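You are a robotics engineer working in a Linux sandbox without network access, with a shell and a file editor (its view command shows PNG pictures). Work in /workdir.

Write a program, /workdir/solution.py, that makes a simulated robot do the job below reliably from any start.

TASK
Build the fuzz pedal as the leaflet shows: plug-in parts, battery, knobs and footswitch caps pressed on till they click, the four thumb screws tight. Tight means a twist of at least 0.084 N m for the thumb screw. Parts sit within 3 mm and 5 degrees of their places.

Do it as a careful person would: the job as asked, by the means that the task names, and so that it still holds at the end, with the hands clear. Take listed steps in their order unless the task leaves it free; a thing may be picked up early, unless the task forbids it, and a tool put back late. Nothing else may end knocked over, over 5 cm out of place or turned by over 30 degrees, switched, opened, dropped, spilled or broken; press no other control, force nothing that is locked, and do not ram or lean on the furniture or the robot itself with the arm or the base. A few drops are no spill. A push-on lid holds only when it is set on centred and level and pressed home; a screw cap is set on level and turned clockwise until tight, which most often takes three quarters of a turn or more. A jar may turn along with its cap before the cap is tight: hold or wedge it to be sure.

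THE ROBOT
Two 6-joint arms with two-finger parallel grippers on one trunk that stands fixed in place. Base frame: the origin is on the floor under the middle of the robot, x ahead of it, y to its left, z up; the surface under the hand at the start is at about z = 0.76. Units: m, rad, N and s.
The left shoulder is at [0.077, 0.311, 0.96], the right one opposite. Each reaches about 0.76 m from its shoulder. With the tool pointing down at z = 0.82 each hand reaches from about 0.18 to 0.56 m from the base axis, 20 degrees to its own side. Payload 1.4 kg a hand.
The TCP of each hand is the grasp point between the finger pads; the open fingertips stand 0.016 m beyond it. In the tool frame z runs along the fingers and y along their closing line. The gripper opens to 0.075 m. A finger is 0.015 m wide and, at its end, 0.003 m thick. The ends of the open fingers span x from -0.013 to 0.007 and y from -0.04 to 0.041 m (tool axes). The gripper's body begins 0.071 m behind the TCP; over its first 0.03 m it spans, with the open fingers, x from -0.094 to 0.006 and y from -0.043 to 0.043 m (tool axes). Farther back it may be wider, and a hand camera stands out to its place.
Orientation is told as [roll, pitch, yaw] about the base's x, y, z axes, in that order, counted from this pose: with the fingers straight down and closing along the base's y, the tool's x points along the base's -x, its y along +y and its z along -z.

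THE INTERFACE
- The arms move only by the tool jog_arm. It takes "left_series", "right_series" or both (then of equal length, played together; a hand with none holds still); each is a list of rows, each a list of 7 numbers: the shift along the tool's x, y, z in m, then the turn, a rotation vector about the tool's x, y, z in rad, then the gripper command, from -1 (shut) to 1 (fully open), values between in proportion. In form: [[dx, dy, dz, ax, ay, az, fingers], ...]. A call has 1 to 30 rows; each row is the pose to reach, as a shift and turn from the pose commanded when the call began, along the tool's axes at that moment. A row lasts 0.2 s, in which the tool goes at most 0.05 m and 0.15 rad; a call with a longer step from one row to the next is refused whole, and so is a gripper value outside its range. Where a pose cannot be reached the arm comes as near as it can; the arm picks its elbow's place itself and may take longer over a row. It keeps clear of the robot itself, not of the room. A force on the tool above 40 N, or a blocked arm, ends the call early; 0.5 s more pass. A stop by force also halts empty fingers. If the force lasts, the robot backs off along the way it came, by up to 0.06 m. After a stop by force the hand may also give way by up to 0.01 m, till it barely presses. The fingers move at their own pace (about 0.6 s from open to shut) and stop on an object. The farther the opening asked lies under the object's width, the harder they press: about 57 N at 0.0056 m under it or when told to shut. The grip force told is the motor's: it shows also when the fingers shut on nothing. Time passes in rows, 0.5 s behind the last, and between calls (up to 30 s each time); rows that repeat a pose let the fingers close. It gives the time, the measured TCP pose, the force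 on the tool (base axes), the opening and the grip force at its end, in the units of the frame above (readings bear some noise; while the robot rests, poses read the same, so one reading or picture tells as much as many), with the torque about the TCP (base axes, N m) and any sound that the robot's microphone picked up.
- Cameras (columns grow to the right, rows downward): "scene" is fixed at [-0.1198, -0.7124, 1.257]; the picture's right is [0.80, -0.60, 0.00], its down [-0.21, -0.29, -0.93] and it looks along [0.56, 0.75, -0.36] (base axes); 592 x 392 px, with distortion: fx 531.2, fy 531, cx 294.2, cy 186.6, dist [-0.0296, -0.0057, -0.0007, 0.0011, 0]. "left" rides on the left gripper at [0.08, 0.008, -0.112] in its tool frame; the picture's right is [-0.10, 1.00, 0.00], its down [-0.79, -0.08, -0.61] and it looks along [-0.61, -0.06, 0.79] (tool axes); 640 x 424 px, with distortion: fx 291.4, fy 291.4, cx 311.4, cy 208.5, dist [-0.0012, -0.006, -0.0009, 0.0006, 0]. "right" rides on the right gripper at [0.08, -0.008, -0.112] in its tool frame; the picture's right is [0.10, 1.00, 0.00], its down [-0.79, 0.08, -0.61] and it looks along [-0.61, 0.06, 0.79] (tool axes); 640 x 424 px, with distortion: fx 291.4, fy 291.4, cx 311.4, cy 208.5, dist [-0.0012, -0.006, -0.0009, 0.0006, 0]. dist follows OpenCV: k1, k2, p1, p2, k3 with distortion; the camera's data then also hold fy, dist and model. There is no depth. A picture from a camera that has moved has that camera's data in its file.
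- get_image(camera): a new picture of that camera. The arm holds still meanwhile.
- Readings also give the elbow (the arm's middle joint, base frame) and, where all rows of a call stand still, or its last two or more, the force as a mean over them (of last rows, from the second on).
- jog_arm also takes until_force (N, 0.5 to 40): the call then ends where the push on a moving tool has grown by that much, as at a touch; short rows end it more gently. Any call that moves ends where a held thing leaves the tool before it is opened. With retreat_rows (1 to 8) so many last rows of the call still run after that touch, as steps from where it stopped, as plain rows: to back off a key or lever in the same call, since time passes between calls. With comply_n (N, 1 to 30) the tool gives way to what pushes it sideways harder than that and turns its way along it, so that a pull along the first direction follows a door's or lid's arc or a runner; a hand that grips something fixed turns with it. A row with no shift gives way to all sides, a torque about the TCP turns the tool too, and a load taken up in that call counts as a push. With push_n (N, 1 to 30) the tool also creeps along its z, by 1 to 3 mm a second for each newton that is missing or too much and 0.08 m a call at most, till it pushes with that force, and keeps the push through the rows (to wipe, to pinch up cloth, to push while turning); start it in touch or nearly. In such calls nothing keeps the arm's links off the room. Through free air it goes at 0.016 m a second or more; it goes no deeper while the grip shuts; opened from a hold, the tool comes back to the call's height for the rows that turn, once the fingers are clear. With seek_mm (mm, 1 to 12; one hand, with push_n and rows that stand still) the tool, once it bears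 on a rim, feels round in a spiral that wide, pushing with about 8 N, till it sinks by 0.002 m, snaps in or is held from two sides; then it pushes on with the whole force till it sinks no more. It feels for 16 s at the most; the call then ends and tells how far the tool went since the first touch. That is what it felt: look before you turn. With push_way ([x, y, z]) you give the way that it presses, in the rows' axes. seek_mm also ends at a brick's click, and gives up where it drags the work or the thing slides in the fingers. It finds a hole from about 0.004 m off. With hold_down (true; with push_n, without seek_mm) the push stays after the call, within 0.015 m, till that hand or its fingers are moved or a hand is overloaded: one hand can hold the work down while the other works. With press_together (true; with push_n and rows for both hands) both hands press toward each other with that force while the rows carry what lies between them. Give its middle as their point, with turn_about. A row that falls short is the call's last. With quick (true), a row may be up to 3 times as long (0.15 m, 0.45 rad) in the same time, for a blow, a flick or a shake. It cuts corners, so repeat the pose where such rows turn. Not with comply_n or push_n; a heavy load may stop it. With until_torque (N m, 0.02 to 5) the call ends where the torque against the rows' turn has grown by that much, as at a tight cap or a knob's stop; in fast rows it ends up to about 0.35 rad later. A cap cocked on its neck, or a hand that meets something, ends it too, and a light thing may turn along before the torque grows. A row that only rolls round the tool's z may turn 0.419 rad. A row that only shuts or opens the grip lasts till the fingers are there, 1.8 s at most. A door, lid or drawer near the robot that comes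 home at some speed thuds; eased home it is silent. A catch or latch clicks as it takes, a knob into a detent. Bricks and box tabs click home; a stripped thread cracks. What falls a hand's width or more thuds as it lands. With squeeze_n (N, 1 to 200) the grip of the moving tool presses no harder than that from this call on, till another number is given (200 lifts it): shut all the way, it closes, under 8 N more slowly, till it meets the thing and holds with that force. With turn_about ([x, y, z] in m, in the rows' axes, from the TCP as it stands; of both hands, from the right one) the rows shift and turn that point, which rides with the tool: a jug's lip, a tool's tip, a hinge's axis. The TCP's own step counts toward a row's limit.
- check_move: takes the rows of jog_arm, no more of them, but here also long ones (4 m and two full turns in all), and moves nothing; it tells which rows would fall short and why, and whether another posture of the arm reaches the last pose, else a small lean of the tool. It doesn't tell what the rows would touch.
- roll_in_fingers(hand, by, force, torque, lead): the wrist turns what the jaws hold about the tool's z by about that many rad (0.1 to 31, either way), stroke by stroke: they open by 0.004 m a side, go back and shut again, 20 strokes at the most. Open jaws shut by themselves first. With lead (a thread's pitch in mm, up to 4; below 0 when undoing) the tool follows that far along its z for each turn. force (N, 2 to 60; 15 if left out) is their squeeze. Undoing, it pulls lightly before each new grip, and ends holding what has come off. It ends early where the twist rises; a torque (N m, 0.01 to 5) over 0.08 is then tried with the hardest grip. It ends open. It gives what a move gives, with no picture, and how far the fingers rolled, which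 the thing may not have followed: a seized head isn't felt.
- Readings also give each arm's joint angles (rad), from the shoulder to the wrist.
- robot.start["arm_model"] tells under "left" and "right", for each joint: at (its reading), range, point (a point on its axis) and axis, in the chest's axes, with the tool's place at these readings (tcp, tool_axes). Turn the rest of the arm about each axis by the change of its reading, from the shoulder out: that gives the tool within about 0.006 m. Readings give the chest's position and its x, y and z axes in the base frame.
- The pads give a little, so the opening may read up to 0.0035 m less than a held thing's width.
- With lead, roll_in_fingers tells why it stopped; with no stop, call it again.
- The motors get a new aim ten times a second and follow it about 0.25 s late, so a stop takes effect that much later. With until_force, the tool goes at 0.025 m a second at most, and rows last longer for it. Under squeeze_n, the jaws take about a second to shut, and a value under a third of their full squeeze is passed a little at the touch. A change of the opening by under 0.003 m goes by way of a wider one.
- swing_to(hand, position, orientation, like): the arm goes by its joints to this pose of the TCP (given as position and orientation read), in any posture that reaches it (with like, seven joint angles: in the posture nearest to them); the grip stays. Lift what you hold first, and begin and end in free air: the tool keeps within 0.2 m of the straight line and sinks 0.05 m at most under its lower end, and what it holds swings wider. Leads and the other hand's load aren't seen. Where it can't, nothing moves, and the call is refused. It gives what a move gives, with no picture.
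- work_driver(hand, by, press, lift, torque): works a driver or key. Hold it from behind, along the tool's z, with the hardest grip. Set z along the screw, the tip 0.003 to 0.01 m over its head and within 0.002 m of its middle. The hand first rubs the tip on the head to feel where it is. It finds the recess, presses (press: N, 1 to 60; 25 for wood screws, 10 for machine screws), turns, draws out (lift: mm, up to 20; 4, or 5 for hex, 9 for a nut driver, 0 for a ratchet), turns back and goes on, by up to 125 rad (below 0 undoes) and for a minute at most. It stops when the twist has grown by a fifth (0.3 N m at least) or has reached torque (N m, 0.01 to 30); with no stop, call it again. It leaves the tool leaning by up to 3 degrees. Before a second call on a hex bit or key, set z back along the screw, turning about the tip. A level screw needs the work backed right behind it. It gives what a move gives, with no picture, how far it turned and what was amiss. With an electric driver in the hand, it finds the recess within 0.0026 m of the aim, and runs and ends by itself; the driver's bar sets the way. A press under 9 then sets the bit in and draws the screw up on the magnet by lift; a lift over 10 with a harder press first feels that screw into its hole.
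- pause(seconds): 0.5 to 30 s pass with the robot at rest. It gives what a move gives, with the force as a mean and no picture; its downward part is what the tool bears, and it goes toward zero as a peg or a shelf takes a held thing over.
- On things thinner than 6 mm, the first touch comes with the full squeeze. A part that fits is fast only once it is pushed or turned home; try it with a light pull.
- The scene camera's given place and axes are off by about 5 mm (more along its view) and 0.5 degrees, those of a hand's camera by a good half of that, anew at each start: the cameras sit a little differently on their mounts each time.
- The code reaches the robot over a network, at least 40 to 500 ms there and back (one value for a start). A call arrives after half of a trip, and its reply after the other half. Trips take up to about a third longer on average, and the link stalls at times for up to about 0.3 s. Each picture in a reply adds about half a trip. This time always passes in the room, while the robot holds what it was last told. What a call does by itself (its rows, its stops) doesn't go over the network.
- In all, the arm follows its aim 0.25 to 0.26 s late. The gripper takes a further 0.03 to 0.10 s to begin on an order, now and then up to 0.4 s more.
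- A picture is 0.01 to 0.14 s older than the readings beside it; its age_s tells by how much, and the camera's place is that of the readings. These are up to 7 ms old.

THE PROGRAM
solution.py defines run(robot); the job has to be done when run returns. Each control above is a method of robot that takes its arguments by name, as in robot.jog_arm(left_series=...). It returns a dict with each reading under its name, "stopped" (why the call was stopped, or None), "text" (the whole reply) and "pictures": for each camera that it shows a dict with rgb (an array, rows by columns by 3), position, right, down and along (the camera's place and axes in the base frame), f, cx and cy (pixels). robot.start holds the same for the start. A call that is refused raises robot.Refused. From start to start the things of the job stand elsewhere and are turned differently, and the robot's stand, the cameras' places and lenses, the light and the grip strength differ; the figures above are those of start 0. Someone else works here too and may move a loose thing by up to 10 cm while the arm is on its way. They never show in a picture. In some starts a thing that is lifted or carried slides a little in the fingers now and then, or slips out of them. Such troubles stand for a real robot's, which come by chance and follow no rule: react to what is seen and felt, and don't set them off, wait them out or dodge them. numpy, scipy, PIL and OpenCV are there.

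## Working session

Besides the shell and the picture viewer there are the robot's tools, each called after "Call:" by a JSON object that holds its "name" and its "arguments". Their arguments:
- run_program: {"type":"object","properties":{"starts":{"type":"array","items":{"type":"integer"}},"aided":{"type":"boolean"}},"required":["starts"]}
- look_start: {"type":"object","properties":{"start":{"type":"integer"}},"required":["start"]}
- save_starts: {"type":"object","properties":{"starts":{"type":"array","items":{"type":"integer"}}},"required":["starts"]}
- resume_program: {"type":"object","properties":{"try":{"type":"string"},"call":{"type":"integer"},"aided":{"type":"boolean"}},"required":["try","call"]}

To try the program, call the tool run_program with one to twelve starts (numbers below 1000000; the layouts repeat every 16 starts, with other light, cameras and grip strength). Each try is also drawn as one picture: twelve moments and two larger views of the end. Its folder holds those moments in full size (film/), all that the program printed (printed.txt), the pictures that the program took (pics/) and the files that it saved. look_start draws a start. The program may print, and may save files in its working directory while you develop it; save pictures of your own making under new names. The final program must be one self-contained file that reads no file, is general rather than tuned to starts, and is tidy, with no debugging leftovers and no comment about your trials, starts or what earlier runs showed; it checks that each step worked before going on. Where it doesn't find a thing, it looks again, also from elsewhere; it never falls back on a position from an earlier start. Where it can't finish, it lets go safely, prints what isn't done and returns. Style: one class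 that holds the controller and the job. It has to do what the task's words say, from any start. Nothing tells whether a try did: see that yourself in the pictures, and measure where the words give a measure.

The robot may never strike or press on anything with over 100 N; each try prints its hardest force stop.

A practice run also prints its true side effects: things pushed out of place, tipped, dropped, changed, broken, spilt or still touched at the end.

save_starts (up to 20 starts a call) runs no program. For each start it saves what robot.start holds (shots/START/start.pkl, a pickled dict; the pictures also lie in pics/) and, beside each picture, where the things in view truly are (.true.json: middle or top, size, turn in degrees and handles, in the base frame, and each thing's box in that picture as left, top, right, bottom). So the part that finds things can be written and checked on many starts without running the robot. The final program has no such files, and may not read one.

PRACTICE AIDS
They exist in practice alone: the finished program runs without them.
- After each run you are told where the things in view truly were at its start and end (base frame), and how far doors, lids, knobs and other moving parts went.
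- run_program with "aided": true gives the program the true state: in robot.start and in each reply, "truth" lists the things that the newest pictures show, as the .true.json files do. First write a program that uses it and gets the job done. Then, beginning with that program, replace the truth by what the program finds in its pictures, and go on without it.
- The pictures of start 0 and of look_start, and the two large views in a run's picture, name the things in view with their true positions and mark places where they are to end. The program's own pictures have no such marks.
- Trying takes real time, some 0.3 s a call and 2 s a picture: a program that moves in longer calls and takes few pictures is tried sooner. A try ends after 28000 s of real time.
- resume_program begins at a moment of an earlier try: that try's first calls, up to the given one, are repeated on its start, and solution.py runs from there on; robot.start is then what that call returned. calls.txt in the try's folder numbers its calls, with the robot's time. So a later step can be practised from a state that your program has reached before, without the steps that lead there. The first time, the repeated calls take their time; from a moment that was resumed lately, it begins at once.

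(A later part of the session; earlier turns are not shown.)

```bash
cd /workdir; cat src/h_job.py
```

```text
    # ------------------------------------------------------------ searching

    def find_plate(self, hand):
        """Finds the board or the panel, on its tray or else on the table."""
        plate, side = hand.plate, np.sign(hand.arm.base[1])
        spots = [(0.58, 0.2 * side), (0.56, 0.12 * side), (0.56, 0.28 * side), (0.4, 0.2 * side), (0.4, 0.04 * side)]
        if plate.pose is not None:
            spots.insert(0, plate.pose[:2, 3].copy())
        for x, y in spots:
            views = self.tour(hand, [self.raised(hand, frame((max(x - 0.13, 0.3), y, 0.955), TOOL_DOWN))])
            if self.find_outline(plate, views, (x, y), (0.1, 0.1), np.arange(0, 360, 7.5) * DEG):
                return
        raise Setback(f"the {plate.name} is not to be seen")

    def find_pedal(self, hand, near):
        """Finds the enclosure, or the panel once that covers it, somewhere about this point of the table."""
        for bearing in (0, 30, -30):
            views = self.tour(hand, [self.viewpoint(hand, np.array([*near, TABLE_HEIGHT + 0.01]), bearing * DEG, 0.22)])
            if self.find_outline(self.pedal, views, near, (0.11, 0.11), np.arange(-32, 33, 4) * DEG):
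                self.tour(hand, self.viewpoints(hand, self.pedal, 2), self.pedal)
                return
        raise Setback("the enclosure is not to be seen")

    def sees(self, hand, thing):
        """Whether one of the large things is about where it was."""
        return any(self.measure(self.tour(hand, [tool])[0], thing) for tool in self.viewpoints(hand, thing, 2))

    def survey(self, hand):
        """Finds the hand's tray and the parts on it."""
        plate, tray = hand.plate, hand.tray
        self.find_plate(hand)
        middle = np.r_[plate.pose[:2, 3] - (0.05, 0), TABLE_HEIGHT + DECKS[tray.name]]
        views = self.tour(hand, [self.viewpoint(hand, middle + (x, y, 0), bearing * DEG, distance) for x, y, bearing, distance in TRAY_VIEWS])
        if not self.find_outline(tray, views, middle[:2], (0.05, 0.05), np.arange(-12, 13, 2) * DEG):
            raise Setback(f"the {tray.name} is not to be seen")
        rest = DECKS[plate.name] - plate.local[2, 3]
        if abs(rest) < 6 * MM:
            self.absorb(plate, self.table, shifted(plate.local, UP * rest), np.diag([0, 0, 2 / MM ** 2, 0, 0, 0]))
        for thing in hand.parts:
            for fit in self.candidates(thing, views, tray.pose[:2, 3], (0.115, 0.105))[:1]:
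                self.put(thing, self.table, fit.pose, fit.doubt + doubt(1, 1, 0, 0))

    def search(self, hand, thing, middle):
        """Looks for a small part about this point; the likeliest finds get a close look."""
        point = np.r_[middle, self.ground(np.array([middle]))[0] + 8 * MM]
        views = self.tour(hand, [self.viewpoint(hand, point, bearing * DEG, 0.19) for bearing in (-40, 0, 40)])
        fits = self.candidates(thing, views, middle, (0.075, 0.075))
        for attempt in range(2):
            if fits and fits[0].merit > LEAST_MERIT / 2:
                self.put(thing, self.table, fits[0].pose, fits[0].doubt + doubt(1, 1, 0, 0))
                if self.inspect(hand, thing):
                    return True
                fits = [fit for fit in fits if np.linalg.norm(fit.pose[:3, 3] - fits[0].pose[:3, 3]) > 0.015]
        thing.pose = None
        return False

    def locate(self, hand, thing):
        """Makes sure where a loose thing is, searching for it ever further afield if it is not where it was."""
        if thing is hand.plate:
            if not self.sees(hand, thing):
                self.find_plate(hand)
                self.tour(hand, self.viewpoints(hand, thing, 2), thing)
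            return
        if thing.pose is not None and self.inspect(hand, thing):
            return
        side, tray = np.sign(hand.arm.base[1]), hand.tray.pose[:2, 3]
        last = tray if thing.pose is None else thing.pose[:2, 3].copy()
        areas = [tray + (x, y) for x in (-0.05, 0.05) for y in (-0.05, 0.05)]
        areas += [np.array((x, y * side)) for x in (0.3, 0.42) for y in (-0.1, 0.02, 0.14, 0.26, 0.38)]
        areas += [np.array((x, y * side)) for x in (0.52, 0.6) for y in (0.0, 0.36)]
        for middle in [last] + sorted(areas, key=lambda area: np.linalg.norm(area - last)):
            if self.search(hand, thing, middle):
                return
        raise Setback(f"a {thing.name} is not to be found")

    # ------------------------------------------------------------ the job

    def fetch_enclosure(self, hand):
        """Slides the enclosure to where the hand can work in it from straight above."""
        box = self.enclosure
        goal = frame((*BENCHES[hand.side], self.table.pose[2, 3] + DECKS["enclosure"]))
        for attempt in range(4):
            self.find_pedal(hand, (0.56, -0.02) if box.pose is None else box.pose[:2, 3].copy())
            if np.linalg.norm(box.pose[:2, 3] - goal[:2, 3]) < 0.02 and abs(yaw_of(box.pose)) < 12 * DEG:
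                return
            goal[2, 3] = box.pose[2, 3]
            self.grip(hand, box, self.plan(hand, box, [goal]))
            for place in [frame((0.385, *box.pose[1:3, 3]))] * int(box.pose[0, 3] > 0.42) + [goal]:
                self.glide(hand, place @ inverse(box.local), pace=0.008, learning=0)
            self.glide(hand, shifted(goal, (goal - box.pose)[:3, 3] * (0.8, 0.8, 0)) @ inverse(box.local), pace=0.005, learning=0)
            self.let_go(hand, self.table)
        raise Setback("the enclosure does not slide into reach")

    def take(self, hand, seat):
        """Picks the part up so that it can go into the seat; it is set down and gripped anew where one grip will not do."""
        thing, tools = seat.thing, grips_for(seat.name).poses
        allowed = (thing.name != "screw") | (tools[:, 2, 2] < -0.9999) & (np.linalg.norm(tools[:, :2, 3], axis=1) < 0.1 * MM)
        for attempt in range(4):
            grip = self.plan(hand, thing, [seat.base.pose @ place for place in seat.places], allowed)
            self.grip(hand, thing, grip)
            self.lift(hand)
            if grip.direct:
                seat.place = seat.places[grip.choice]
                return
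            self.set_down(hand, grip.place)
            self.locate(hand, thing)
        raise Setback(f"the {thing.name} does not come to lie well")

    def sits(self, hand, seat, height):
        """Looks whether the part is in its seat, at most that high over it."""
        self.loosen(seat.thing, doubt(0.5, 1, 1, 1))
        seen = [self.measure(view, seat.thing) for view in self.tour(hand, self.viewpoints(hand, seat.thing, 2))]
        miss = self.miss(seat, seat.thing)
        return any(seen) and np.linalg.norm(miss[:2]) < 2.2 * MM and -2 * MM < miss[2] < height and np.linalg.norm(miss[3:5]) < 9 * DEG

    def lay(self, hand, seat):
        """Lays the board or the panel into the enclosure."""
        self.enter(hand, seat)
        self.glide(hand, self.hold_over(hand, seat, -2 * MM), pace=0.002, learning=0)
        self.let_go(hand, seat.base)
        if not self.sits(hand, seat, 1.5 * MM):
            raise Setback(f"the {seat.name} does not lie flat in its place")

    def plug(self, hand, seat):
        """Presses a part into its seat till it clicks."""
        self.enter(hand, seat)
        self.let_go(hand, seat.base)
        if not (self.clicked or self.press_home(hand, seat) or self.sits(hand, seat, seat.depth) and self.press_home(hand, seat)):
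            raise Setback(f"the {seat.name} does not click")
        self.put(seat.thing, seat.base, seat.base.pose @ seat.place, doubt(0.3, 0.3, 0.5, 1))

    def screw(self, hand, seat):
        """Sets a thumb screw into its hole and turns it tight."""
        raise Setback("no screws yet")

    def recover(self, hand):
        """Frees the hand after a setback: what it still holds is set down on the table."""
        thing = hand.held
        if thing is not None and thing is not self.enclosure and hand.width > hand.held_width - 2.5 * MM:
            self.glide(hand, shifted(hand.pose, UP * 0.02), pace=0.005, learning=0)
            spot = self.free_spot(hand, self.height_maps(), thing.shape.reach)
            turned = np.arctan2(*(spot - hand.arm.base[:2])[::-1]) - np.arctan2(*(thing.pose[:3, 3] - hand.arm.base)[1::-1])
            rotation = about_z(turned) @ thing.pose[:3, :3]
            self.set_down(hand, frame((*spot, self.table.pose[2, 3] - (thing.shape.skin @ rotation[2]).min()), rotation))
            return
        if thing is not None:
            drop = self.ground(thing.pose[None, :3, 3], thing)[0] - apply(thing.pose, thing.shape.skin)[:, 2].min()
            self.put(thing, self.table, shifted(thing.pose, UP * drop), doubt(4, 3, 2, 5))
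        hand.held = None
        self.relax(hand, min(hand.width + 7 * MM, WIDEST))
        self.glide(hand, shifted(hand.pose, UP * 0.02), pace=0.005)

    def check_pedal(self, hand, seat):
        """After a setback: makes sure where the pedal stands, and that the board has not come up."""
        if not self.sees(hand, self.pedal):
            self.find_pedal(hand, self.pedal.pose[:2, 3].copy())
        if np.linalg.norm(self.pedal.pose[:2, 3] - BENCHES[hand.side]) > 0.04 and self.pedal is self.enclosure:
            self.fetch_enclosure(hand)
        if seat.base is self.left.plate and self.pedal is self.enclosure:
            self.loosen(seat.base, doubt(1, 2.5, 1.5, 0.5))
            if not self.sits(hand, self.board_seat, 1.5 * MM):
                seat.base.fitted = False
                self.install(hand, self.board_seat)

    def install(self, hand, seat):
        """Fits one part, starting over after each setback."""
        spare = [thing for thing in [hand.plate, *hand.parts] if thing.name == seat.name and not thing.fitted]
        seat.thing = min(spare, key=lambda thing: np.inf if thing.pose is None else thing.pose[0, 3])
        for attempt in range(ATTEMPTS):
            try:
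                if attempt:
                    self.recover(hand)
                    self.check_pedal(hand, seat)
                self.locate(hand, seat.thing)
                self.take(hand, seat)
                seat.way(hand, seat)
                seat.thing.fitted = True
                return
            except Setback as setback:
                print(f"Setback: {setback}.")
                reason = setback
        raise reason

    def seats(self, name, base, spots, yaws, depth, play):
        """Where parts go: spots in the base and the depth from the first touch in mm, turns and their play in degrees."""
        way, nudges, forces, bite, tries = (
            (self.lay, (3,), (), 2.6, 12) if name in DECKS else (self.screw, (4,), (), 1.2, 12) if name == "screw"
            else (self.plug, (7, 10, 13, 16), (7, 10, 13, 16, 20, 24, 28), 2.6, 6))
        return [Record(name=name, base=base, places=[frame(np.array(spot) * MM, about_z(yaw * DEG)) for yaw in yaws],
                       depth=depth * MM, play=play, way=way, nudges=nudges, forces=forces, bite=bite * MM, tries=tries, thing=None)
                for spot in spots]

    def prepare(self):
        box, board, panel, around = self.enclosure, self.left.plate, self.right.plate, range(0, 360, 15)
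        self.board_seat, = self.seats("board", box, [(19, 0, 12.2)], [0], 7.8, 0.4)
        self.inner = ([self.board_seat]
                      + self.seats("capacitor", board, [(0.7, -31, 0), (0.7, 31, 0)], around, 5.4, 6)
                      + self.seats("chip", board, [(-22.3, 0, 0)], [0, 180], 5.4, 1.2)
                      + self.seats("relay", board, [(0.7, 0, 0)], [0, 180], 5.4, 1.2)
                      + self.seats("transistor", board, [(-22.3, -31, 0), (-22.3, 31, 0)], around, 5.4, 6)
                      + self.seats("battery", box, [(-36.5, 0, 5)], [0], 5, 0.8))
        self.outer = (self.seats("panel", box, [(0, 0, 37)], [0], 16.9, 0.3)
                      + self.seats("screw", panel, [(x, y, -9.6) for x, y in ((-51, -64.5), (51, 64.5), (51, -64.5), (-51, 64.5))], around, 9.6, 6)
                      + self.seats("knob", board, [(22.6, y, 26.8) for y in (36, 0, -36)], [0], 12.9, 1.2)
                      + self.seats("cap", panel, [(-29.8, y, 9) for y in (42.1, -42.1)], around, 7.4, 6))

    def cover(self):
        """From now on the panel is what shows where the pedal is."""
        self.pedal = self.right.plate
        self.attach(self.pedal, self.table)
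        self.attach(self.enclosure, self.pedal)
```

```bash
cd /workdir; cat src/b_sight.py src/d_belief.py
```

```text
# ---------------------------------------------------------------- pictures

def make_view(picture):
    """A picture without lens distortion, with the camera's pose as it was read and a field of edge directions."""
    matrix = np.array([[picture["f"], 0, picture["cx"]], [0, picture.get("fy", picture["f"]), picture["cy"]], [0, 0, 1]])
    rgb = cv2.undistort(np.ascontiguousarray(picture["rgb"]), matrix, np.array(picture.get("dist", [0.0] * 5), float))
    rgb = cv2.GaussianBlur(rgb.astype(np.float32), (0, 0), 0.6)
    down, across = np.gradient(np.sqrt(rgb + 8), axis=(0, 1))
    strongest = cv2.dilate((across ** 2 + down ** 2).sum(2), np.ones((3, 3)))[..., None]
    field = np.dstack([(across ** 2 - down ** 2).sum(2), 2 * (across * down).sum(2)]) / (strongest + 0.01)
    field = cv2.GaussianBlur(1.5 * field, (0, 0), 0.7)
    axes = turn(turn_of(np.array([picture["right"], picture["down"], picture["along"]]).T))
    return Record(name="view", rgb=rgb, fields={0: field}, focal=np.diag(matrix)[:2], centre=matrix[:2, 2],
                  size=np.array(rgb.shape[1::-1]), read=frame(picture["position"], axes))


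def edge_field(view, blur):
    level = min((0, 1.5, 3, 6), key=lambda each: abs(each - blur))
    if level not in view.fields:
        view.fields[level] = cv2.GaussianBlur(view.fields[0], (0, 0), level) * np.float32(1 + level / 4)
    return view.fields[level]


def project(view, points):
    local = (np.asarray(points) - view.pose[:3, 3]) @ view.pose[:3, :3]
    return local[..., :2] / np.maximum(local[..., 2:], 1e-3) * view.focal + view.centre


def inside(view, pixels, margin=4):
    return ((pixels > margin) & (pixels < view.size - 1 - margin)).all(-1)


def sample(image, pixels):
    """The image's values at the pixels, which come as an array of rows by columns by 2."""
    return cv2.remap(image, np.clip(pixels, -9, 9999).astype(np.float32), None, cv2.INTER_LINEAR)


def painted(view, shape, pose):
    """For each pixel the number of the shape's solid that it shows, or 0."""
    labels = np.zeros(view.size[::-1], np.uint8)
    solids = [apply(pose, corners) - view.pose[:3, 3] for corners in shape.corners]
    for index in np.argsort([-np.linalg.norm(points.mean(0)) for points in solids]):
        if (solids[index] @ view.pose[:3, 2]).min() > 0.005:
            outline = cv2.convexHull((project(view, solids[index] + view.pose[:3, 3]) * 8).astype(np.int32))
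            cv2.fillConvexPoly(labels, outline, int(index) + 1, shift=3)
    return labels


def silhouette(view, shape, pose, grow, colour=None):
    """A mask of the pixels that the shape's solids cover, or those of them that have this colour."""
    part = Record(corners=[corners for corners, each in zip(shape.corners, shape.colours) if colour in (None, each)])
    return cv2.dilate(painted(view, part, pose), np.ones((2 * grow + 1,) * 2, np.uint8)) > 0


def tint(view, colour):
    """How surely each pixel has this colour, from 0 to 1."""
    if colour not in view.tints:
        logs = np.log(view.rgb + 8)
        hue = np.dstack([logs[..., 0] - logs[..., 1], logs[..., 2] - logs[..., 1]])
        if colour in HUES:
            wanted, least, width = np.array(HUES[colour][:2]), *HUES[colour][2:]
            along = hue @ wanted / (wanted @ wanted)
            stray = hue @ (unit(wanted)[::-1] * [1, -1]) / np.maximum(along, 0.6) / width
            sureness = ramp(along, least - 0.15, least + 0.15) * np.exp(-0.5 * stray ** 4)
        else:
            grey = view.rgb.mean(2)
            around = cv2.medianBlur(grey[::4, ::4].astype(np.uint8), 11 if colour == "silver" else 21)
            light = np.log((grey + 8) / (cv2.resize(around, tuple(view.size)) + 8.0))
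            rough = cv2.morphologyEx(light, cv2.MORPH_GRADIENT, np.ones((5, 5))) * ramp(light, -0.6, -0.3)
            thin = cv2.blur(cv2.morphologyEx(light, cv2.MORPH_TOPHAT, np.ones((9, 9))), (3, 3))
            sureness = {"black": ramp(-light, 0.25, 0.6), "cream": ramp(light, 0.25, 0.55), "pins": ramp(thin, 0.08, 0.35),
                        "silver": ramp(light, 0.06, 0.3), "sheen": ramp(np.maximum(light, rough), 0.1, 0.35)}[colour]
            sureness *= 1 - ramp(np.linalg.norm(hue, axis=2), 0.22, 0.42)
        view.tints[colour] = sureness.astype(np.float32)
    return view.tints[colour]


def seen_marks(view, shape, pose, blockers, bold=False, margin=4, index=None):
    """The shape's marks in sight, or those on its long edges: places, pixels and normals in the picture."""
    eye = view.pose[:3, 3]
    sight = unit(shape.points - apply(inverse(pose), eye))
    points = apply(pose, shape.points + unit(sight[:, [1, 0, 2]] * [-1, 1, 0]) * shape.radii[:, None])
    if index is None:
        index = np.nonzero(inside(view, project(view, points), margin) & ((points - eye) @ view.pose[:3, 2] > 0.02)
                           & (np.abs((sight * shape.ways).sum(1)) < 0.98) & (shape.bold | (not bold)))[0]
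        for other, other_pose, grown in [(shape, pose, -0.3 * MM), *blockers]:
            back = inverse(other_pose)
            index = index[~hidden_by(other, apply(back, points[index]), apply(back, eye), grown)]
    pixels, ahead = project(view, [points[index], points[index] + shape.ways[index] @ pose[:3, :3].T * MM])
    return Record(view=view, index=index, points=points[index], pixels=pixels, normals=unit((ahead - pixels)[:, ::-1] * [1, -1]))


def lone_share(marks):
    """How much of a stretch of edge each mark has to itself in the picture."""
    return 1 / np.exp(-np.square(marks.pixels[:, None] - marks.pixels).sum(2) / 9).sum(1)


def mark_jacobian(marks, origin):
    """Pixels that each mark moves along its normal per step of its shape about the origin."""
    view = marks.view
    local = (marks.points - view.pose[:3, 3]) @ view.pose[:3, :3]
    flat = marks.normals * view.focal / local[:, 2:]
    push = np.c_[flat, -(flat * local[:, :2]).sum(1) / local[:, 2]] @ view.pose[:3, :3].T
    return np.c_[push, np.cross(marks.points - origin, push)]


def edge_agreement(marks, origin, steps, blur):
    """For each step of the shape and each mark, how well an edge runs there: 1 at best, 0 by chance."""
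    view, (x, y) = marks.view, marks.normals.T
    moves = np.concatenate([np.broadcast_to(np.eye(3)[:, None], (3, len(x), 3)),
                            np.cross(np.eye(3)[:, None], marks.points - origin), [marks.points - view.pose[:3, 3]]])
    lens = view.pose[:3, :3] @ np.array([[view.focal[0], 0, 0], [0, view.focal[1], 0], [*view.centre, 1]])
    steps = np.c_[steps, np.ones(len(steps))].astype(np.float32)
    u, v, depth = (steps @ (moves @ column).astype(np.float32) for column in lens.T)
    depth = np.maximum(depth, 0.01)
    found = cv2.remap(edge_field(view, blur), u / depth, v / depth, cv2.INTER_LINEAR)
    return found[..., 0] * (x * x - y * y).astype(np.float32) + found[..., 1] * (2 * x * y).astype(np.float32)


def nearest_edges(marks, spread):
    """For each mark the colour edge that best fits it: its offset in pixels and its weight."""
    steps = np.arange(-int(6 * spread) - 3, int(6 * spread) + 4) / 2
    spots = marks.pixels[:, None] + steps[None, :, None] * marks.normals[:, None]
    colours = sum(sample(marks.view.rgb, spots + side * marks.normals[:, None, ::-1] * [1, -1]) for side in (-1, 0, 1)) / 3
    change = np.linalg.norm(colours[:, 2:] - colours[:, :-2], axis=2) / np.sqrt(colours.mean(axis=(1, 2))[:, None] + 8)
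    before, here, after = change[:, :-2], change[:, 1:-1], change[:, 2:]
    peak = (here > before) & (here >= after) & (here > 0.22)
    places = steps[2:-2] + np.where(peak, (before - after) / np.minimum(4 * (before + after - 2 * here), -1e-6), 0)
    merit = np.where(peak, here / (here + 0.7), 0) * np.exp(-0.5 * (places / spread) ** 2)
    best = (np.arange(len(merit)), merit.argmax(1))
    return places[best], merit[best]


def match(sights, shape, start, covariance):
    """Fits a shape to the edges in the sights (pairs of view and blockers), from a pose known that well."""
    def look(bold=False):
        return [marks for marks in (seen_marks(view, shape, pose, blockers, bold) for view, blockers in sights)
                if len(marks.index) > 2]

    def jacobian():
        return np.vstack([mark_jacobian(marks, pose[:3, 3]) for marks in seen])

    pose, prior = start, np.linalg.inv(covariance)
    seen, spread, random = look(), covariance, np.random.default_rng(0)
    for attempt in range(9):
        play = np.sqrt(((jacobian() @ spread) * jacobian()).sum(1).mean()) if seen else 0
        if play < 0.9:
            break
        seen = play > 3 and look(bold=True) or look()
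        steps = random.normal(size=(int(min(300 * play, 2500)), 6)) @ np.linalg.cholesky(spread).T
        steps[0] = 0
        away = steps + step_between(start, pose)
        scores = sum(edge_agreement(marks, pose[:3, 3], steps, play / 3).sum(1) for marks in seen)
        best = steps[np.argsort(((away @ prior) * away).sum(1) / 2 - scores)[:12]]
        pose, spread = nudged(pose, best[0]), spread * 0.12 + (best - best[0]).T @ (best - best[0]) / 30
    for spread in (1.3, 1.0, 0.8, 0.7, None):
        seen = look() if spread in (1.3, 0.7) else [seen_marks(marks.view, shape, pose, [], index=marks.index) for marks in seen]
        if not seen:
            return Record(pose=pose, count=0, support=0.0, merit=0.0)
        rows = jacobian()
        offsets, weights = np.hstack([nearest_edges(marks, spread or 0.7) for marks in seen])
        information, pull = rows.T @ (rows * weights[:, None]) / 0.3, rows.T @ (weights * offsets) / 0.3
        if spread:
            pose = nudged(pose, np.linalg.solve(information + prior, pull - prior @ step_between(start, pose)))
    agreement = np.hstack([edge_agreement(marks, pose[:3, 3], np.zeros((1, 6)), 0)[0] for marks in seen])
    return Record(pose=pose, information=information, pull=pull, count=len(agreement), support=agreement.mean(),
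                  merit=(agreement - 0.2) @ np.hstack([lone_share(marks) for marks in seen]))


class Setback(Exception):
    """A step did not work out."""


class PedalBuilder:
    """Keeps one estimate of the arms' errors and of every thing's pose, and does the job with it."""

    def __init__(self, robot):
        self.robot = robot
        self.shapes = make_shapes()
        self.estimate, self.covariance = np.zeros(0), np.zeros((0, 0))
        self.things, self.views, self.hands = [], [], []
        self.left, self.right = self.add_hand("left"), self.add_hand("right")
        self.table = self.add("table")
        self.put(self.table, None, frame((0.45, 0, TABLE_HEIGHT)), doubt(0.01, 3, 0.08, 0.01))
        self.clicked = False
        self.pedal = self.enclosure = self.add("enclosure")
        for hand in self.hands:
            hand.plate, hand.tray, *hand.parts = [self.add(name) for name in KIT[hand.side]]
        self.note(robot.start)

    # ------------------------------------------------------------ the estimate
    # A thing's pose is kept relative to its parent: the table, another thing or a hand.

    def new_slot(self, size):
        self.estimate = np.r_[self.estimate, np.zeros(size)]
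        self.covariance = np.pad(self.covariance, (0, size))
        return slice(len(self.estimate) - size, len(self.estimate))

    def add(self, name):
        thing = Record(name=name, shape=self.shapes[name], slot=self.new_slot(6), parent=None, pose=None, tilt=0.0, fitted=False)
        self.things.append(thing)
        return thing

    def add_hand(self, side):
        """A hand's share of the estimate: its joints' offsets, their slack and their sag under load."""
        start = self.robot.start
        arm, tool = make_arm(start, side), self.read_pose(start, side)
        hand = Record(name="hand", side=side, arm=arm, slot=self.new_slot(18), parent=None, command=tool,
                      joints=joints_for(arm, tool), trail=joints_for(arm, tool), opening=WIDEST,
                      lead=np.outer([-1, 1], JOINT_FRICTION + JOINT_PLAY),
                      mount=inverse(tool) @ make_view(start["pictures"][side]).read, held=None, adrift=False)
        self.estimate[hand.slot][12:] = JOINT_SAG
        self.covariance[hand.slot, hand.slot] = np.diag(np.square([*JOINT_OFFSET, *JOINT_SLACK, *JOINT_SAG_DOUBT]))
        self.hands.append(hand)
        self.refresh()
        hand.camera = self.add("camera")
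        self.put(hand.camera, hand, hand.pose @ hand.mount, doubt(3, 3, 0.22, 0.22))
        return hand

    @staticmethod
    def read_pose(reply, side):
        return frame(reply[side + "_position"], Rotation.from_euler("xyz", reply[side + "_orientation"]).as_matrix() @ TOOL_DOWN)

    def note(self, reply):
        self.clicked |= "snap" in str(reply.get("heard"))
        for hand in self.hands:
            hand.width, hand.force = reply[hand.side + "_width"], np.array(reply[hand.side + "_ft_force"])
            hand.twist = reply[hand.side + "_ft_torque"][2]
            hand.motors = [float(angle) for angle in reply[hand.side + "_joint angles"]]
            hand.shape = gripper_shape(round(hand.width / MM * 5) / 5)
            self.note_pose(hand, self.read_pose(reply, hand.side))

    def note_pose(self, hand, read):
        """Takes a new reading of the tool; what was known of the slack fades as the joints move."""
        hand.read = read
        joints = np.clip(hand.trail, *joints_for(hand.arm, read) + np.outer([-1, 1], JOINT_PLAY))
        moved = np.abs(joints - hand.joints)
        kept = np.exp(-moved / 0.15)
        offsets, slack = hand.slot.start + np.arange(12).reshape(2, 6)
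        self.estimate[slack] *= kept
        self.covariance[slack] *= kept[:, None]
        self.covariance[:, slack] *= kept
        self.covariance[slack, slack] += (1 - kept ** 2) * JOINT_SLACK ** 2
        self.covariance[offsets, offsets] += moved * 0.0004 ** 2
        hand.joints = hand.trail = joints
        self.refresh()

    def joint_errors(self, hand, true):
        """How the hand's share of the estimate adds up to its joints' errors in this posture."""
        return np.hstack([np.eye(6), np.eye(6), np.diag(gravity_loads(hand.arm, true))])

    def refresh(self):
        for hand in self.hands:
            share = self.estimate[hand.slot]
            hand.errors = self.joint_errors(hand, hand.joints + share[:6])
            hand.true = hand.joints + hand.errors @ share
            hand.pose = tool_pose(hand.arm, hand.true)

        def refresh_children(parent):
            for thing in self.things + self.views:
                if thing.parent is parent and thing.pose is not None:
                    thing.local = nudged(frame(thing.pivot), self.estimate[thing.slot]) @ shifted(thing.anchor, -thing.pivot)
                    thing.pose = thing.local if parent is None else parent.pose @ thing.local
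                    refresh_children(thing)

        for root in (None, *self.hands):
            refresh_children(root)

    def dependence(self, thing, point):
        """How a frame that rides on the thing at this point depends on the estimate."""
        rows = np.zeros((6, len(self.estimate)))
        while thing is not None:
            if thing.name == "hand":
                rows[:, thing.slot] = arm_jacobian(thing.arm, thing.true, point) @ thing.errors
            else:
                base = np.eye(4) if thing.parent is None else thing.parent.pose
                rows[:, thing.slot] = carried(point - apply(base, thing.pivot), base[:3, :3])
            thing = thing.parent
        return rows

    def relation(self, thing, other):
        return self.dependence(thing, thing.pose[:3, 3]) - self.dependence(other, thing.pose[:3, 3])

    def put(self, thing, parent, pose, covariance, pivot=(0, 0, 0)):
        """Sets a thing's pose afresh, known that well about the pivot and along its parent's axes."""
        self.estimate[thing.slot] = self.covariance[thing.slot] = self.covariance[:, thing.slot] = 0
        self.covariance[thing.slot, thing.slot] = covariance
        thing.parent, thing.pose = parent, pose
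        thing.anchor = pose if parent is None else inverse(parent.pose) @ pose
        thing.pivot = apply(thing.anchor, pivot)
        self.refresh()

    def attach(self, thing, parent, like=None):
        """Lets a thing ride on a new parent from where it is, or from where `like` is."""
        like = like or thing
        rows = carried(axes=np.eye(3) if parent is None else parent.pose[:3, :3]).T @ self.relation(like, parent)
        cross = rows @ self.covariance
        own = cross @ rows.T
        self.put(thing, parent, like.pose, own)
        cross[:, thing.slot] = own
        self.covariance[thing.slot], self.covariance[:, thing.slot] = cross, cross.T

    def loosen(self, thing, covariance):
        lever = carried(thing.pivot - thing.local[:3, 3])
        self.covariance[thing.slot, thing.slot] += lever @ covariance @ lever.T

    def absorb(self, thing, other, relative, information, pull=np.zeros(6)):
        """Takes in that the thing has this pose relative to the other, known that well along the other's axes."""
        before = self.estimate.copy()
        for attempt in range(4):
            rows = carried(axes=other.pose[:3, :3]).T @ self.relation(thing, other)
            miss = step_between(inverse(other.pose) @ thing.pose, relative)
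            cross = self.covariance @ rows.T
            gain = cross @ np.linalg.inv(np.eye(6) + information @ rows @ cross)
            after = before + gain @ (information @ (miss + rows @ (self.estimate - before)) + pull)
            change, self.estimate = np.abs(after - self.estimate).max(), after
            self.refresh()
            if change < 0.01:
                break
        self.covariance -= gain @ information @ cross.T
        self.covariance = (self.covariance + self.covariance.T) / 2
        for hand in self.hands:
            offsets = hand.slot.start + np.arange(6)
            self.covariance[offsets, offsets] += np.square(0.05 * (self.estimate - before)[offsets]).sum()
        for each in self.things + self.views:
            if each.pose is not None:
                each.anchor, self.estimate[each.slot] = each.local, 0

    # ------------------------------------------------------------ seeing

    def known(self, *names):
        return [thing for thing in self.things if thing.pose is not None and thing.name in names]

    def others(self, *left_out):
        return [thing for thing in self.things if thing.pose is not None and thing.name not in ("table", "camera")
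                and not any(thing is each for each in left_out)]

    def blockers(self, view, thing, point):
        """What may hide the thing, if it is near this point; the gripper stands as it did in the view."""
        found = [] if thing.name == "hand" else [(view.gripper, view.pose @ view.tool, 0.7 * MM)]
        sight = view.pose[:3, 3] - point
        for other in self.others(thing):
            away = apply(other.pose, other.shape.middle) - point
            near = np.linalg.norm(away - sight * np.clip(away @ sight / (sight @ sight), 0, 1))
            if near < other.shape.reach + thing.shape.reach and (view is self.views[-1] or other.parent.name != "hand"):
                found.append((other.shape, other.pose, 0.0))
        return found

    def look(self, hand, *things):
        """Takes a picture and fits the fingers, the large things and the named ones to it."""
        view = make_view(self.robot.get_image(camera=hand.side)["pictures"][hand.side])
        view.slot = self.views.pop(0).slot if len(self.views) >= VIEWS_KEPT else self.new_slot(6)
        view.hand, view.gripper, view.tints, view.fits = hand, hand.shape, {}, {}
        self.attach(view, None, like=hand.camera)
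        self.views.append(view)
        if hand.held is None and hand.width > 10 * MM:
            self.measure(view, hand)
        view.tool = inverse(view.pose) @ hand.pose
        for thing in self.known(*LANDMARKS):
            if thing.parent.name != "hand" and not any(thing is each for each in things):
                if np.linalg.norm(thing.pose[:3, 3] - view.pose[:3, 3]) < 0.36 and self.spread(thing, view) < 8 * MM:
                    self.measure(view, thing)
        return all([self.measure(view, thing) for thing in things])

    def spread(self, thing, other):
        """How poorly the thing's place is known relative to the other."""
        rows = self.relation(thing, other)[:3]
        return np.sqrt(np.trace(rows @ self.covariance @ rows.T) / 2)

    def measure(self, view, thing):
        """Fits the thing to the view's edges and, if they bear it out, takes the result in."""
        rows = self.relation(thing, view)
        covariance = rows @ self.covariance @ rows.T + doubt(0.15, 0.15, 0.08, 0.08)
        sights = [(view, self.blockers(view, thing, thing.pose[:3, 3]))]
        fit = match(sights, thing.shape, thing.pose, 1.5 * covariance)
        if fit.count < (40 if thing.name in LANDMARKS else 14):
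            return False
        if fit.support < LEAST_SUPPORT + 0.13:
            wider = match(sights, thing.shape, thing.pose, 4 * covariance + doubt(2, 1.5, 0.5, 1))
            fit = wider if wider.merit > fit.merit + 0.07 * fit.count else fit
        step = step_between(thing.pose, fit.pose)
        fit.surprise = np.sqrt(step @ np.linalg.solve(covariance, step))
        view.fits[id(thing)] = fit
        fit.taken = fit.support >= LEAST_SUPPORT + 0.1 * (fit.surprise > 4.5)
        if not fit.taken:
            return False
        if fit.surprise > 4.5 and thing.name != "hand":
            step = carried(axes=thing.parent.pose[:3, :3]).T @ step
            self.loosen(thing, np.outer(step, step) / 8)
        self.take_in(view, thing, fit)
        return True

    def take_in(self, view, thing, fit):
        """Takes in a fit, but trusts it no further than edges can be placed in a picture."""
        sight = apply(fit.pose, thing.shape.middle) - view.pose[:3, 3]
        pixel = np.linalg.norm(sight) / view.focal[0]
        floor = np.diag(np.repeat([0.15 * pixel, 0.4 * pixel / thing.shape.reach], 3) ** 2)
        floor[:3, :3] += np.outer(sight, sight) * ((0.2 * pixel / thing.shape.reach) ** 2 + 0.005 ** 2)
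        damping = np.linalg.inv(np.eye(6) + fit.information @ floor)
        axes = carried(axes=view.pose[:3, :3])
        self.absorb(thing, view, inverse(view.pose) @ fit.pose, axes.T @ damping @ fit.information @ axes,
                    axes.T @ damping @ fit.pull)
```

```bash
cd /workdir; cat src/e_find.py src/f_move.py
```

```text
    # ------------------------------------------------------------ finding

    def ground(self, points, thing=None):
        """The height of the table, tray, floor or plate that lies under each point."""
        heights = np.full(len(points), self.table.pose[2, 3])
        for deck in self.known(*DECKS):
            if deck is not thing and deck.parent.name != "hand":
                top = deck.shape.corners[0].max(0)
                local = apply(inverse(deck.pose), np.c_[points[:, :2], heights * 0 + deck.pose[2, 3]])
                over = (np.abs(local[:, :2]) < top[:2] + MM).all(1)
                heights[over] = np.maximum(heights[over], deck.pose[2, 3] + top[2] - local[over, 2])
        return heights

    def free_tints(self, view, thing):
        """The thing's colours in the view, but for what the gripper and known things account for."""
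        hidden = silhouette(view, view.gripper, view.pose @ view.tool, 4)
        tints, any_tint = {}, 0
        for colour in dict.fromkeys(filter(None, thing.shape.colours[:1 if thing.name in DECKS else None])):
            free = ~hidden
            for other in self.others(thing):
                if colour == "silver" and "tray" not in other.name:
                    free &= ~silhouette(view, other.shape, other.pose, 3)
                elif colour in other.shape.colours:
                    free &= ~silhouette(view, other.shape, other.pose, 2, colour)
            tints[colour] = tint(view, colour) * free
            any_tint += tint(view, "sheen" if colour == "silver" else colour) * free * (colour != "pins")
        return Record(view=view, hidden=hidden, tints=tints, any_tint=any_tint)

    def spots(self, thing, pictures, middle, half, count):
        """The places in an area where the views agree most on the thing's colour."""
        xs, ys = (np.arange(-each, each, 2 * MM) + centre for centre, each in zip(middle, half))
        grid = np.stack(np.meshgrid(xs, ys, [0.0], indexing="ij"), -1)[:, :, 0]
        ground = self.ground(grid.reshape(-1, 3), thing).reshape(grid.shape[:2])
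        size, votes = thing.shape.reach / (2 * MM), []
        for rise in (5 * MM, thing.shape.high[2] - 3 * MM):
            grid[..., 2] = ground + rise
            total, voters = np.zeros((2, *grid.shape[:2]), np.float32)
            for picture in pictures:
                pixels = project(picture.view, grid)
                free = sample((~picture.hidden).astype(np.float32), pixels)
                total += free * np.log(sample(cv2.blur(picture.any_tint, (3, 3)), pixels) + 0.1)
                voters += free
            votes.append(cv2.GaussianBlur(np.exp((total - 0.7) / (voters + 0.3)), (0, 0), size / 3))
        grid[..., 2] = ground + 7 * MM
        votes = np.maximum(*votes)
        peaks = (votes == cv2.dilate(votes, np.ones((int(size) // 2 * 2 + 1,) * 2))) & (votes > 0.13)
        return grid[peaks][np.argsort(-votes[peaks])[:count]]

    def rough_poses(self, thing, pictures, sights, spot, slack):
        """The likeliest of the ways in which the thing may rest near the spot, upright and otherwise."""
        shape = thing.shape
        steps = np.array([(x, y, z, 0, 0, 0) for x, y in itertools.product(np.arange(-slack, slack + MM / 2, MM), repeat=2)
                          for z in (-0.7 * MM, 0.7 * MM, 4 * MM)])
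        coloured = [(colour, corners * 0.7 + corners.mean(0) * 0.3)
                    for colour, corners in zip(shape.colours[:2], shape.corners) if colour]
        rated = []
        for rotation in resting_turns(thing.name):
            pose = frame(spot - rotation @ np.vstack([corners for _, corners in coloured]).mean(0), rotation)
            pose[2, 3] += self.ground(spot[None], thing)[0] - apply(pose, shape.skin)[:, 2].min()
            scores = -np.abs(steps[:, 2]) / MM * 0.5
            for picture, (view, blockers) in zip(pictures, sights):
                marks = seen_marks(view, shape, pose, blockers)
                if len(marks.index) > 5:
                    scores = scores + (edge_agreement(marks, spot, steps, 1.5 * (thing.name == "battery")) - 0.15) @ lone_share(marks)
                    for colour, corners in coloured:
                        pixels = project(view, apply(pose, corners) + steps[:, None, :3])
                        scores = scores + (sample(picture.tints[colour], pixels).mean(1) - 0.3) * len(marks.index) / 5
            rated.append((-scores.max(), nudged(pose, steps[scores.argmax()])))
        poses = [pose for _, pose in sorted(rated, key=lambda pair: pair[0])]
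        return [pose for pose in poses if pose[2, 2] > 0.99][:2] + [pose for pose in poses[:5] if pose[2, 2] < 0.99][:3]

    @staticmethod
    def colour_merit(thing, pose, pictures):
        """How well the pose covers the thing's colours and nothing else, and the share that has them."""
        merit, area, tinted = 0.0, 1e-6, 0.0
        for picture in pictures:
            scale = picture.view.focal[0] / np.linalg.norm(pose[:3, 3] - picture.view.pose[:3, 3]) * thing.shape.reach
            labels = painted(picture.view, thing.shape, pose)
            ring = (cv2.dilate(labels, np.ones((13, 13))) > 0) & (cv2.dilate(labels, np.ones((3, 3))) == 0)
            for number, colour in enumerate(thing.shape.colours, 1):
                if colour is None or not ring.any():
                    continue
                covered = picture.tints[colour][(labels == number) & ~picture.hidden]
                least, most, weight = COLOUR_WORTH.get(colour, (0.3, 0.9, 1))
                least = max(least, tint(picture.view, colour)[ring].mean())
                worth = (np.minimum(covered, most) - least).sum() * weight
                merit += worth / scale ** 2 * len(thing.shape.points) / 4
                area, tinted = area + len(covered), tinted + covered.sum()
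        return merit, tinted / area

    @staticmethod
    def backdrop(sights, spot):
        """The marks of known things about the spot, and how well they show there: nothing can stand before those."""
        steps = np.array([(x, y, 0, 0, 0, 0) for x, y in itertools.product(np.arange(-3, 4) * 0.5 * MM, repeat=2)])
        found = []
        for view, blockers in sights:
            for shape, pose, _ in blockers[1:]:
                marks = seen_marks(view, shape, pose, blockers[:1])
                marks = seen_marks(view, shape, pose, [], index=marks.index[np.linalg.norm(marks.points - spot, axis=1) < 0.03])
                if len(marks.index):
                    merits = (edge_agreement(marks, spot, steps, 0) - 0.35) * lone_share(marks)
                    found.append((view.pose[:3, 3], marks.points, np.maximum(merits[merits.sum(1).argmax()], 0)))
        return found

    def candidates(self, thing, views, middle, half, guesses=()):
        """Poses in the area, or near the guesses, at which the views show the thing; the best come first."""
        pictures = [self.free_tints(view, thing) for view in views]
        spots = self.spots(thing, pictures, middle, half, 9 if thing.name in ("transistor", "chip") else 4)
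        found = []
        for spot, guess in [(spot, None) for spot in spots] + [(apply(pose, thing.shape.middle), pose) for pose in guesses]:
            near = [picture for picture in pictures if inside(picture.view, project(picture.view, spot), 12)]
            near = sorted(near, key=lambda picture: np.linalg.norm(spot - picture.view.pose[:3, 3])
                          + picture.hidden[tuple(project(picture.view, spot).astype(int)[::-1])])[:6]
            if not near:
                continue
            sights = [(picture.view, self.blockers(picture.view, thing, spot)) for picture in near]
            backdrop = self.backdrop(sights, spot)
            slack = (9 if thing.name in ("chip", "battery") else 6) * MM
            for pose in self.rough_poses(thing, near, sights, spot, slack) if guess is None else [guess]:
                resting = apply(pose, thing.shape.skin)[:, 2].min() < self.ground(spot[None], thing)[0] + MM
                for covariance in [doubt(0.8, 1.2, 7, 7)] + [doubt(0.6, 0.5, 0.7, 6)] * int(resting):
                    fit = match(sights, thing.shape, pose, covariance + doubt(1.5 * (guess is not None), 0, 0, 0))
                    merit, fit.tinted = self.colour_merit(thing, fit.pose, near)
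                    back = inverse(fit.pose)
                    merit -= sum(merits @ hidden_by(thing.shape, apply(back, points), apply(back, eye), -MM)
                                 for eye, points, merits in backdrop)
                    fit.merit = (fit.merit + merit + self.likeliness(thing, fit.pose)) / np.sqrt(len(near))
                    fit.doubt = covariance
                    if fit.count > 14:
                        found.append(fit)
        return sorted(found, key=lambda fit: -fit.merit)

    def likeliness(self, thing, pose):
        """A bonus for a pose at rest with the tilt that is expected, and a fine for one within other things."""
        points = apply(pose, thing.shape.skin)
        height = (points[:, 2] - self.ground(points, thing)).min()
        askew = min(np.linalg.norm(np.abs(pose[2, :3]) - np.abs(rotation[2])) for rotation in resting_turns(thing.name))
        gaps = [gap_between(other.shape, other.pose, thing.shape, pose, 2 * MM) for other in self.others(thing)
                if other.name not in DECKS]
        propped = min(gaps, default=1) < 2 * MM or any(
            clearance(tray.shape, apply(inverse(tray.pose), points[points[:, 2] > tray.pose[2, 3] + 3 * MM]), 2 * MM) < 2 * MM
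            for tray in self.known("parts tray"))
        loose = max(ramp(abs(height), MM, 3 * MM), ramp(askew, 3 * DEG, 9 * DEG))
        return BONUS * ((abs(tilt_of(pose) - thing.tilt) < 25 * DEG) - loose * (1 if propped else 3)
                        - 20 * ramp(-min([height, *gaps]), 1.5 * MM, 3.5 * MM))

    def find_outline(self, thing, views, middle, half, yaws):
        """Finds one of the large things, which all lie about level, by its outline."""
        level = frame((*middle, self.table.pose[2, 3] + DECKS[thing.name]))
        rows = self.dependence(views[-1], level[:3, 3]) - self.dependence(self.table, level[:3, 3])
        spreads = np.sqrt(np.diag(rows @ self.covariance @ rows.T))
        plate = thing.shape.colours[0] is not None
        askew = 0.05 if not plate else 0.2 if thing.pose is None else 4
        rough = len(views) == 1 and (plate or spreads[2] > 4 * MM)
        xs, ys = (np.arange(-each, each + MM, (5 if len(views) == 1 else 3) * MM) for each in half)
        zs = (-0.025, 0, 0.025) if rough else (0,) if len(views) == 1 else np.linspace(-2, 2, 7) * spreads[2]
        steps = np.array([(x, y, z, 0, 0, 0) for x in xs for y in ys for z in zs])
        picture = self.free_tints(views[-1], thing) if plate else None
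        rated = []
        for yaw in yaws:
            pose, scores = level @ frame(rotation=about_z(yaw)), np.zeros(len(steps))
            for view in views:
                marks = seen_marks(view, thing.shape, pose, [], bold=True, margin=-200)
                if len(marks.index):
                    scores += edge_agreement(marks, pose[:3, 3], steps, 6 if rough else 3).sum(1)
                    for share, worth in ((0.85, 1), (1.2, -1)) * plate:
                        pixels = project(view, apply(pose, thing.shape.points[marks.index[::3]] * share) + steps[:, None, :3])
                        scores += sample(picture.any_tint, pixels).sum(1) * worth * 2
            rated += [(scores[index], nudged(pose, steps[index])) for index in np.argsort(-scores)[:2]]
        covariance = doubt(4, spreads[2] / MM * 0.7 + 0.7 + 6 * plate, spreads[3:5].max() / DEG + 0.2 + askew + plate, 3.5)
        fits = [match([(view, self.blockers(view, thing, pose[:3, 3])) for view in views], thing.shape, pose, covariance)
                for _, pose in sorted(rated, key=lambda pair: -pair[0])[:10 if plate else 5]]
        fit = max(fits, key=lambda each: each.merit)
        if fit.count < 60 or fit.support < LEAST_SUPPORT + (-0.06 if plate else 0.03):
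            return False
        self.put(thing, self.table, frame((*fit.pose[:2, 3], level[2, 3]), about_z(yaw_of(fit.pose))),
                 doubt(100, 15 if plate else 0.3, askew, 20))
        if thing.name not in LANDMARKS:
            fit.information, fit.pull = fit.information / 20, fit.pull / 20
        self.take_in(views[-1], thing, fit)
        return True

    def read_pointer(self, knob, views, most=180):
        """Turns the knob's estimate, by that many degrees at most, till its x axis runs along the dark line on its top."""
        yaws, asides = np.arange(-most, most, 0.5) * DEG, np.arange(-12, 13) * 0.2 * MM
        lines = np.array(list(itertools.product(np.linspace(3, 8, 11) * MM, asides, knob.shape.high[2:])))
        points = apply(knob.pose, lines @ about_z(-yaws))
        scores = np.zeros(len(yaws))
        for view in views:
            light = np.log(sample(view.rgb, project(view, points)).mean(2) + 8).reshape(len(yaws), -1, len(asides)).mean(1)
            dark = np.minimum(light[:, :-14], light[:, 14:]) - light[:, 7:-7]
            scores += (dark * np.exp(-0.5 * np.square(asides[7:-7] / MM))).max(1)
        if scores.max() > 0.08 * len(views):
            knob.anchor = knob.anchor @ frame(rotation=about_z(yaws[scores.argmax()]))
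            self.refresh()
        return scores.max() > 0.08 * len(views)

    # ------------------------------------------------------------ moving
    # Goals are true poses of the tool. Each motor is sent past its goal by a lead, which its friction eats up.

    def reading_at(self, hand, pose):
        true = joints_for(hand.arm, pose)
        return true - self.joint_errors(hand, true) @ self.estimate[hand.slot]

    def jog(self, hand, commands, opening=None, **options):
        """Sends the motors through these poses, as they read them, and gives the last reply."""
        hand.opening = hand.opening if opening is None else opening
        grip = float(np.clip(2 * hand.opening / WIDEST - 1, -1, 1))
        poses = []
        for start, end in zip([hand.command, *commands], commands):
            step = step_between(start, end)
            count = int(max(np.linalg.norm(step[:3]) / 0.048, np.linalg.norm(step[3:]) / 0.145)) + 1
            poses += list(nudged(start, np.outer(np.arange(1, count + 1) / count, step)))
        while poses:
            chunk, poses = poses[:30], poses[30:]
            rows = [[*step_between(np.eye(4), inverse(hand.command) @ pose).tolist(), grip] for pose in chunk]
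            reply = self.robot.jog_arm(**{hand.side + "_series": rows}, **options)
            self.note(reply)
            hand.command = chunk[-1]
            if reply["stopped"] or "push_n" in options or "out of reach" in reply["text"]:
                hand.adrift = True
                break
        return reply

    def follow(self, hand, readings, opening=None, least=LEAST_JOINT_STEP, learning=0.3, **options):
        """Leads the joints through these readings; after a move in free air it learns the lead that they needed."""
        if hand.adrift:
            self.regain(hand)
        commands, here, ways, run = [], hand.joints, np.zeros(6, int), np.zeros(6)
        for reading in readings:
            step = np.where(np.abs(reading - here) > least, reading - here, 0)
            run = np.where(run * step < 0, 0, run) + step
            here, ways = here + step, np.sign(run).astype(int)
            lead = np.choose(ways + 1, [hand.lead[0], hand.lead.mean(0), hand.lead[1]])
            commands.append(tool_pose(hand.arm, here + lead))
        hand.trail = np.where(ways, here - run, hand.joints)
        reply = self.jog(hand, commands + commands[-1:] * 2, opening, **options)
        if not hand.adrift:
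            for joint in np.nonzero(np.abs(run) > LEAST_JOINT_STEP / 2)[0]:
                surplus = np.clip(hand.joints[joint] - here[joint], -JOINT_FRICTION[joint], JOINT_FRICTION[joint])
                hand.lead[(ways[joint] + 1) // 2, joint] -= learning * surplus
        return reply

    def glide(self, hand, goal, opening=None, pace=0.012, **options):
        """Takes the tool straight to the goal, by that much a row."""
        step = step_between(hand.pose, goal)
        count = int(max(np.linalg.norm(step[:3]) / pace, np.linalg.norm(step[3:]) / (5 * pace))) + 1
        poses = nudged(hand.pose, np.outer(np.arange(1, count + 1) / count, step))
        return self.follow(hand, [self.reading_at(hand, pose) for pose in poses], opening, **options)

    def settle(self, hand, goal, tolerance, point=None):
        """Brings a point that rides on the tool to where the goal has it, moving as few joints as will do."""
        choices = np.array(list(itertools.product((0.0, 1.0), repeat=6)))
        for attempt in range(7):
            spot = apply(hand.pose, (0, 0, 0) if point is None else point)
            miss = carried(spot - hand.pose[:3, 3]) @ step_between(hand.pose, goal) / tolerance
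            rates = arm_jacobian(hand.arm, hand.true, spot) / tolerance[:, None] * choices[:, None]
            steps = np.linalg.pinv(rates, 1e-3) @ miss
            costs = (np.square(miss - (rates @ steps[..., None])[..., 0]).sum(1)
                     + np.square(rates * LEAST_JOINT_STEP).sum(axis=(1, 2)))
            if np.abs(miss).max() < 1:
                return True
            step = steps[1:][costs[1:].argmin()]
            self.follow(hand, [hand.joints + step], least=1e-5, learning=0.7)
        return False

    def bodies(self, hand, pose):
        """The shapes that move with the hand, each with its pose when the tool has this one."""
        riders = [thing for thing in self.things if thing.pose is not None and thing.parent is hand]
        return [(hand.shape, pose)] + [(thing.shape, pose @ thing.local) for thing in riders]

    def lowest(self, hand, pose):
        return min(apply(place, np.vstack(shape.corners))[:, 2].min() for shape, place in self.bodies(hand, pose))

    def raised(self, hand, pose):
        """The pose lifted over everything on the table, and drawn in as far as the arm's reach asks."""
        pose = shifted(pose, UP * max(self.table.pose[2, 3] + HEADROOM - self.lowest(hand, pose), 0))
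        while joints_for(hand.arm, pose)[2] < 0.35:
            pose = shifted(pose, unit((hand.arm.base - pose[:3, 3]) * [1, 1, 0]) * 3 * MM)
        return pose

    def travel(self, hand, goal, opening=None):
        """Takes the tool to the goal by way of free air, once the other hand is out of the way."""
        other = self.right if hand is self.left else self.left
        self.park(other)
        self.fly(hand, goal, opening)

    def fly(self, hand, goal, opening=None):
        """Lifts the tool, sets the fingers up there, crosses over and comes down on the goal."""
        def rise(low, high, shares):
            step = step_between(low, high)
            return [nudged(low, step * share) for share in shares if step[2] > 4 * MM]

        start, end = (joints_for(hand.arm, self.raised(hand, pose)) for pose in (hand.pose, goal))
        span = np.linalg.norm(step_between(hand.pose, goal)[:3]) / 0.035
        shares = np.linspace(0, 1, int(max(span, np.abs(end - start).max() / 0.12)) + 2)
        across = [self.raised(hand, tool_pose(hand.arm, start + (end - start) * share)) for share in shares]
        up = rise(hand.pose, across[0], (0.1, 0.3, 0.6, 0.9, 1))
        down = rise(goal, across[-1], (0.9, 0.6, 0.35, 0.15, 0.05)) + [goal]
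        legs = [(up + across + down, None)] if opening in (None, hand.opening) else [(up, None), (across + down, opening)]
        for poses, width in legs:
            if poses and self.follow(hand, [self.reading_at(hand, pose) for pose in poses], width)["stopped"]:
                raise Setback(f"the {hand.side} arm was stopped on its way")

    def regain(self, hand):
        """After a call that moved the tool by itself: tells the motors afresh where it is to be."""
        read = hand.read
        angles = Rotation.from_matrix(read[:3, :3] @ TOOL_DOWN).as_euler("xyz")
        self.note(self.robot.swing_to(hand=hand.side, position=read[:3, 3].tolist(), orientation=angles.tolist(), like=hand.motors))
        hand.command, hand.adrift = read, False

    def relax(self, hand, opening=None):
        """Takes the load off the joints where they are."""
        return self.follow(hand, [hand.joints], opening)

    def push(self, hand, point, forces):
        """Leans on the point, where the tool is in touch, with each of these forces in turn."""
        if hand.adrift:
            self.regain(hand)
        give = arm_jacobian(hand.arm, hand.true, point)[:3].T / JOINT_STIFFNESS[:, None]
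        return self.jog(hand, [tool_pose(hand.arm, hand.joints + hand.lead.mean(0) + give @ force) for force in forces])

    def park(self, hand):
        rest = frame(hand.arm.base + (0.24, np.sign(hand.arm.base[1]) * 0.1, 0), TOOL_DOWN)
        if np.linalg.norm(rest[:3, 3] - hand.pose[:3, 3]) > 0.1:
            self.fly(hand, rest)

    def viewpoint(self, hand, point, bearing=0.0, distance=0.16, lean=0.0):
        """A pose in free air from which the camera sees the point between the fingers, turned by the bearing."""
        azimuth = np.arctan2(*(point - hand.arm.base)[1::-1])
        for lean in np.arange(lean, 46 * DEG, 2 * DEG):
            rotation = leaning(azimuth, lean) @ about_z(-bearing)
            sight = rotation @ SIGHT_LINE
            pose = frame(point - sight * distance - rotation @ hand.mount[:3, 3], rotation)
            pose = shifted(pose, sight * max(self.table.pose[2, 3] + HEADROOM - self.lowest(hand, pose), 0) / sight[2])
            if joint_room(hand.arm, joints_for(hand.arm, pose)) > 0.06:
                return pose
        return self.raised(hand, pose)
```

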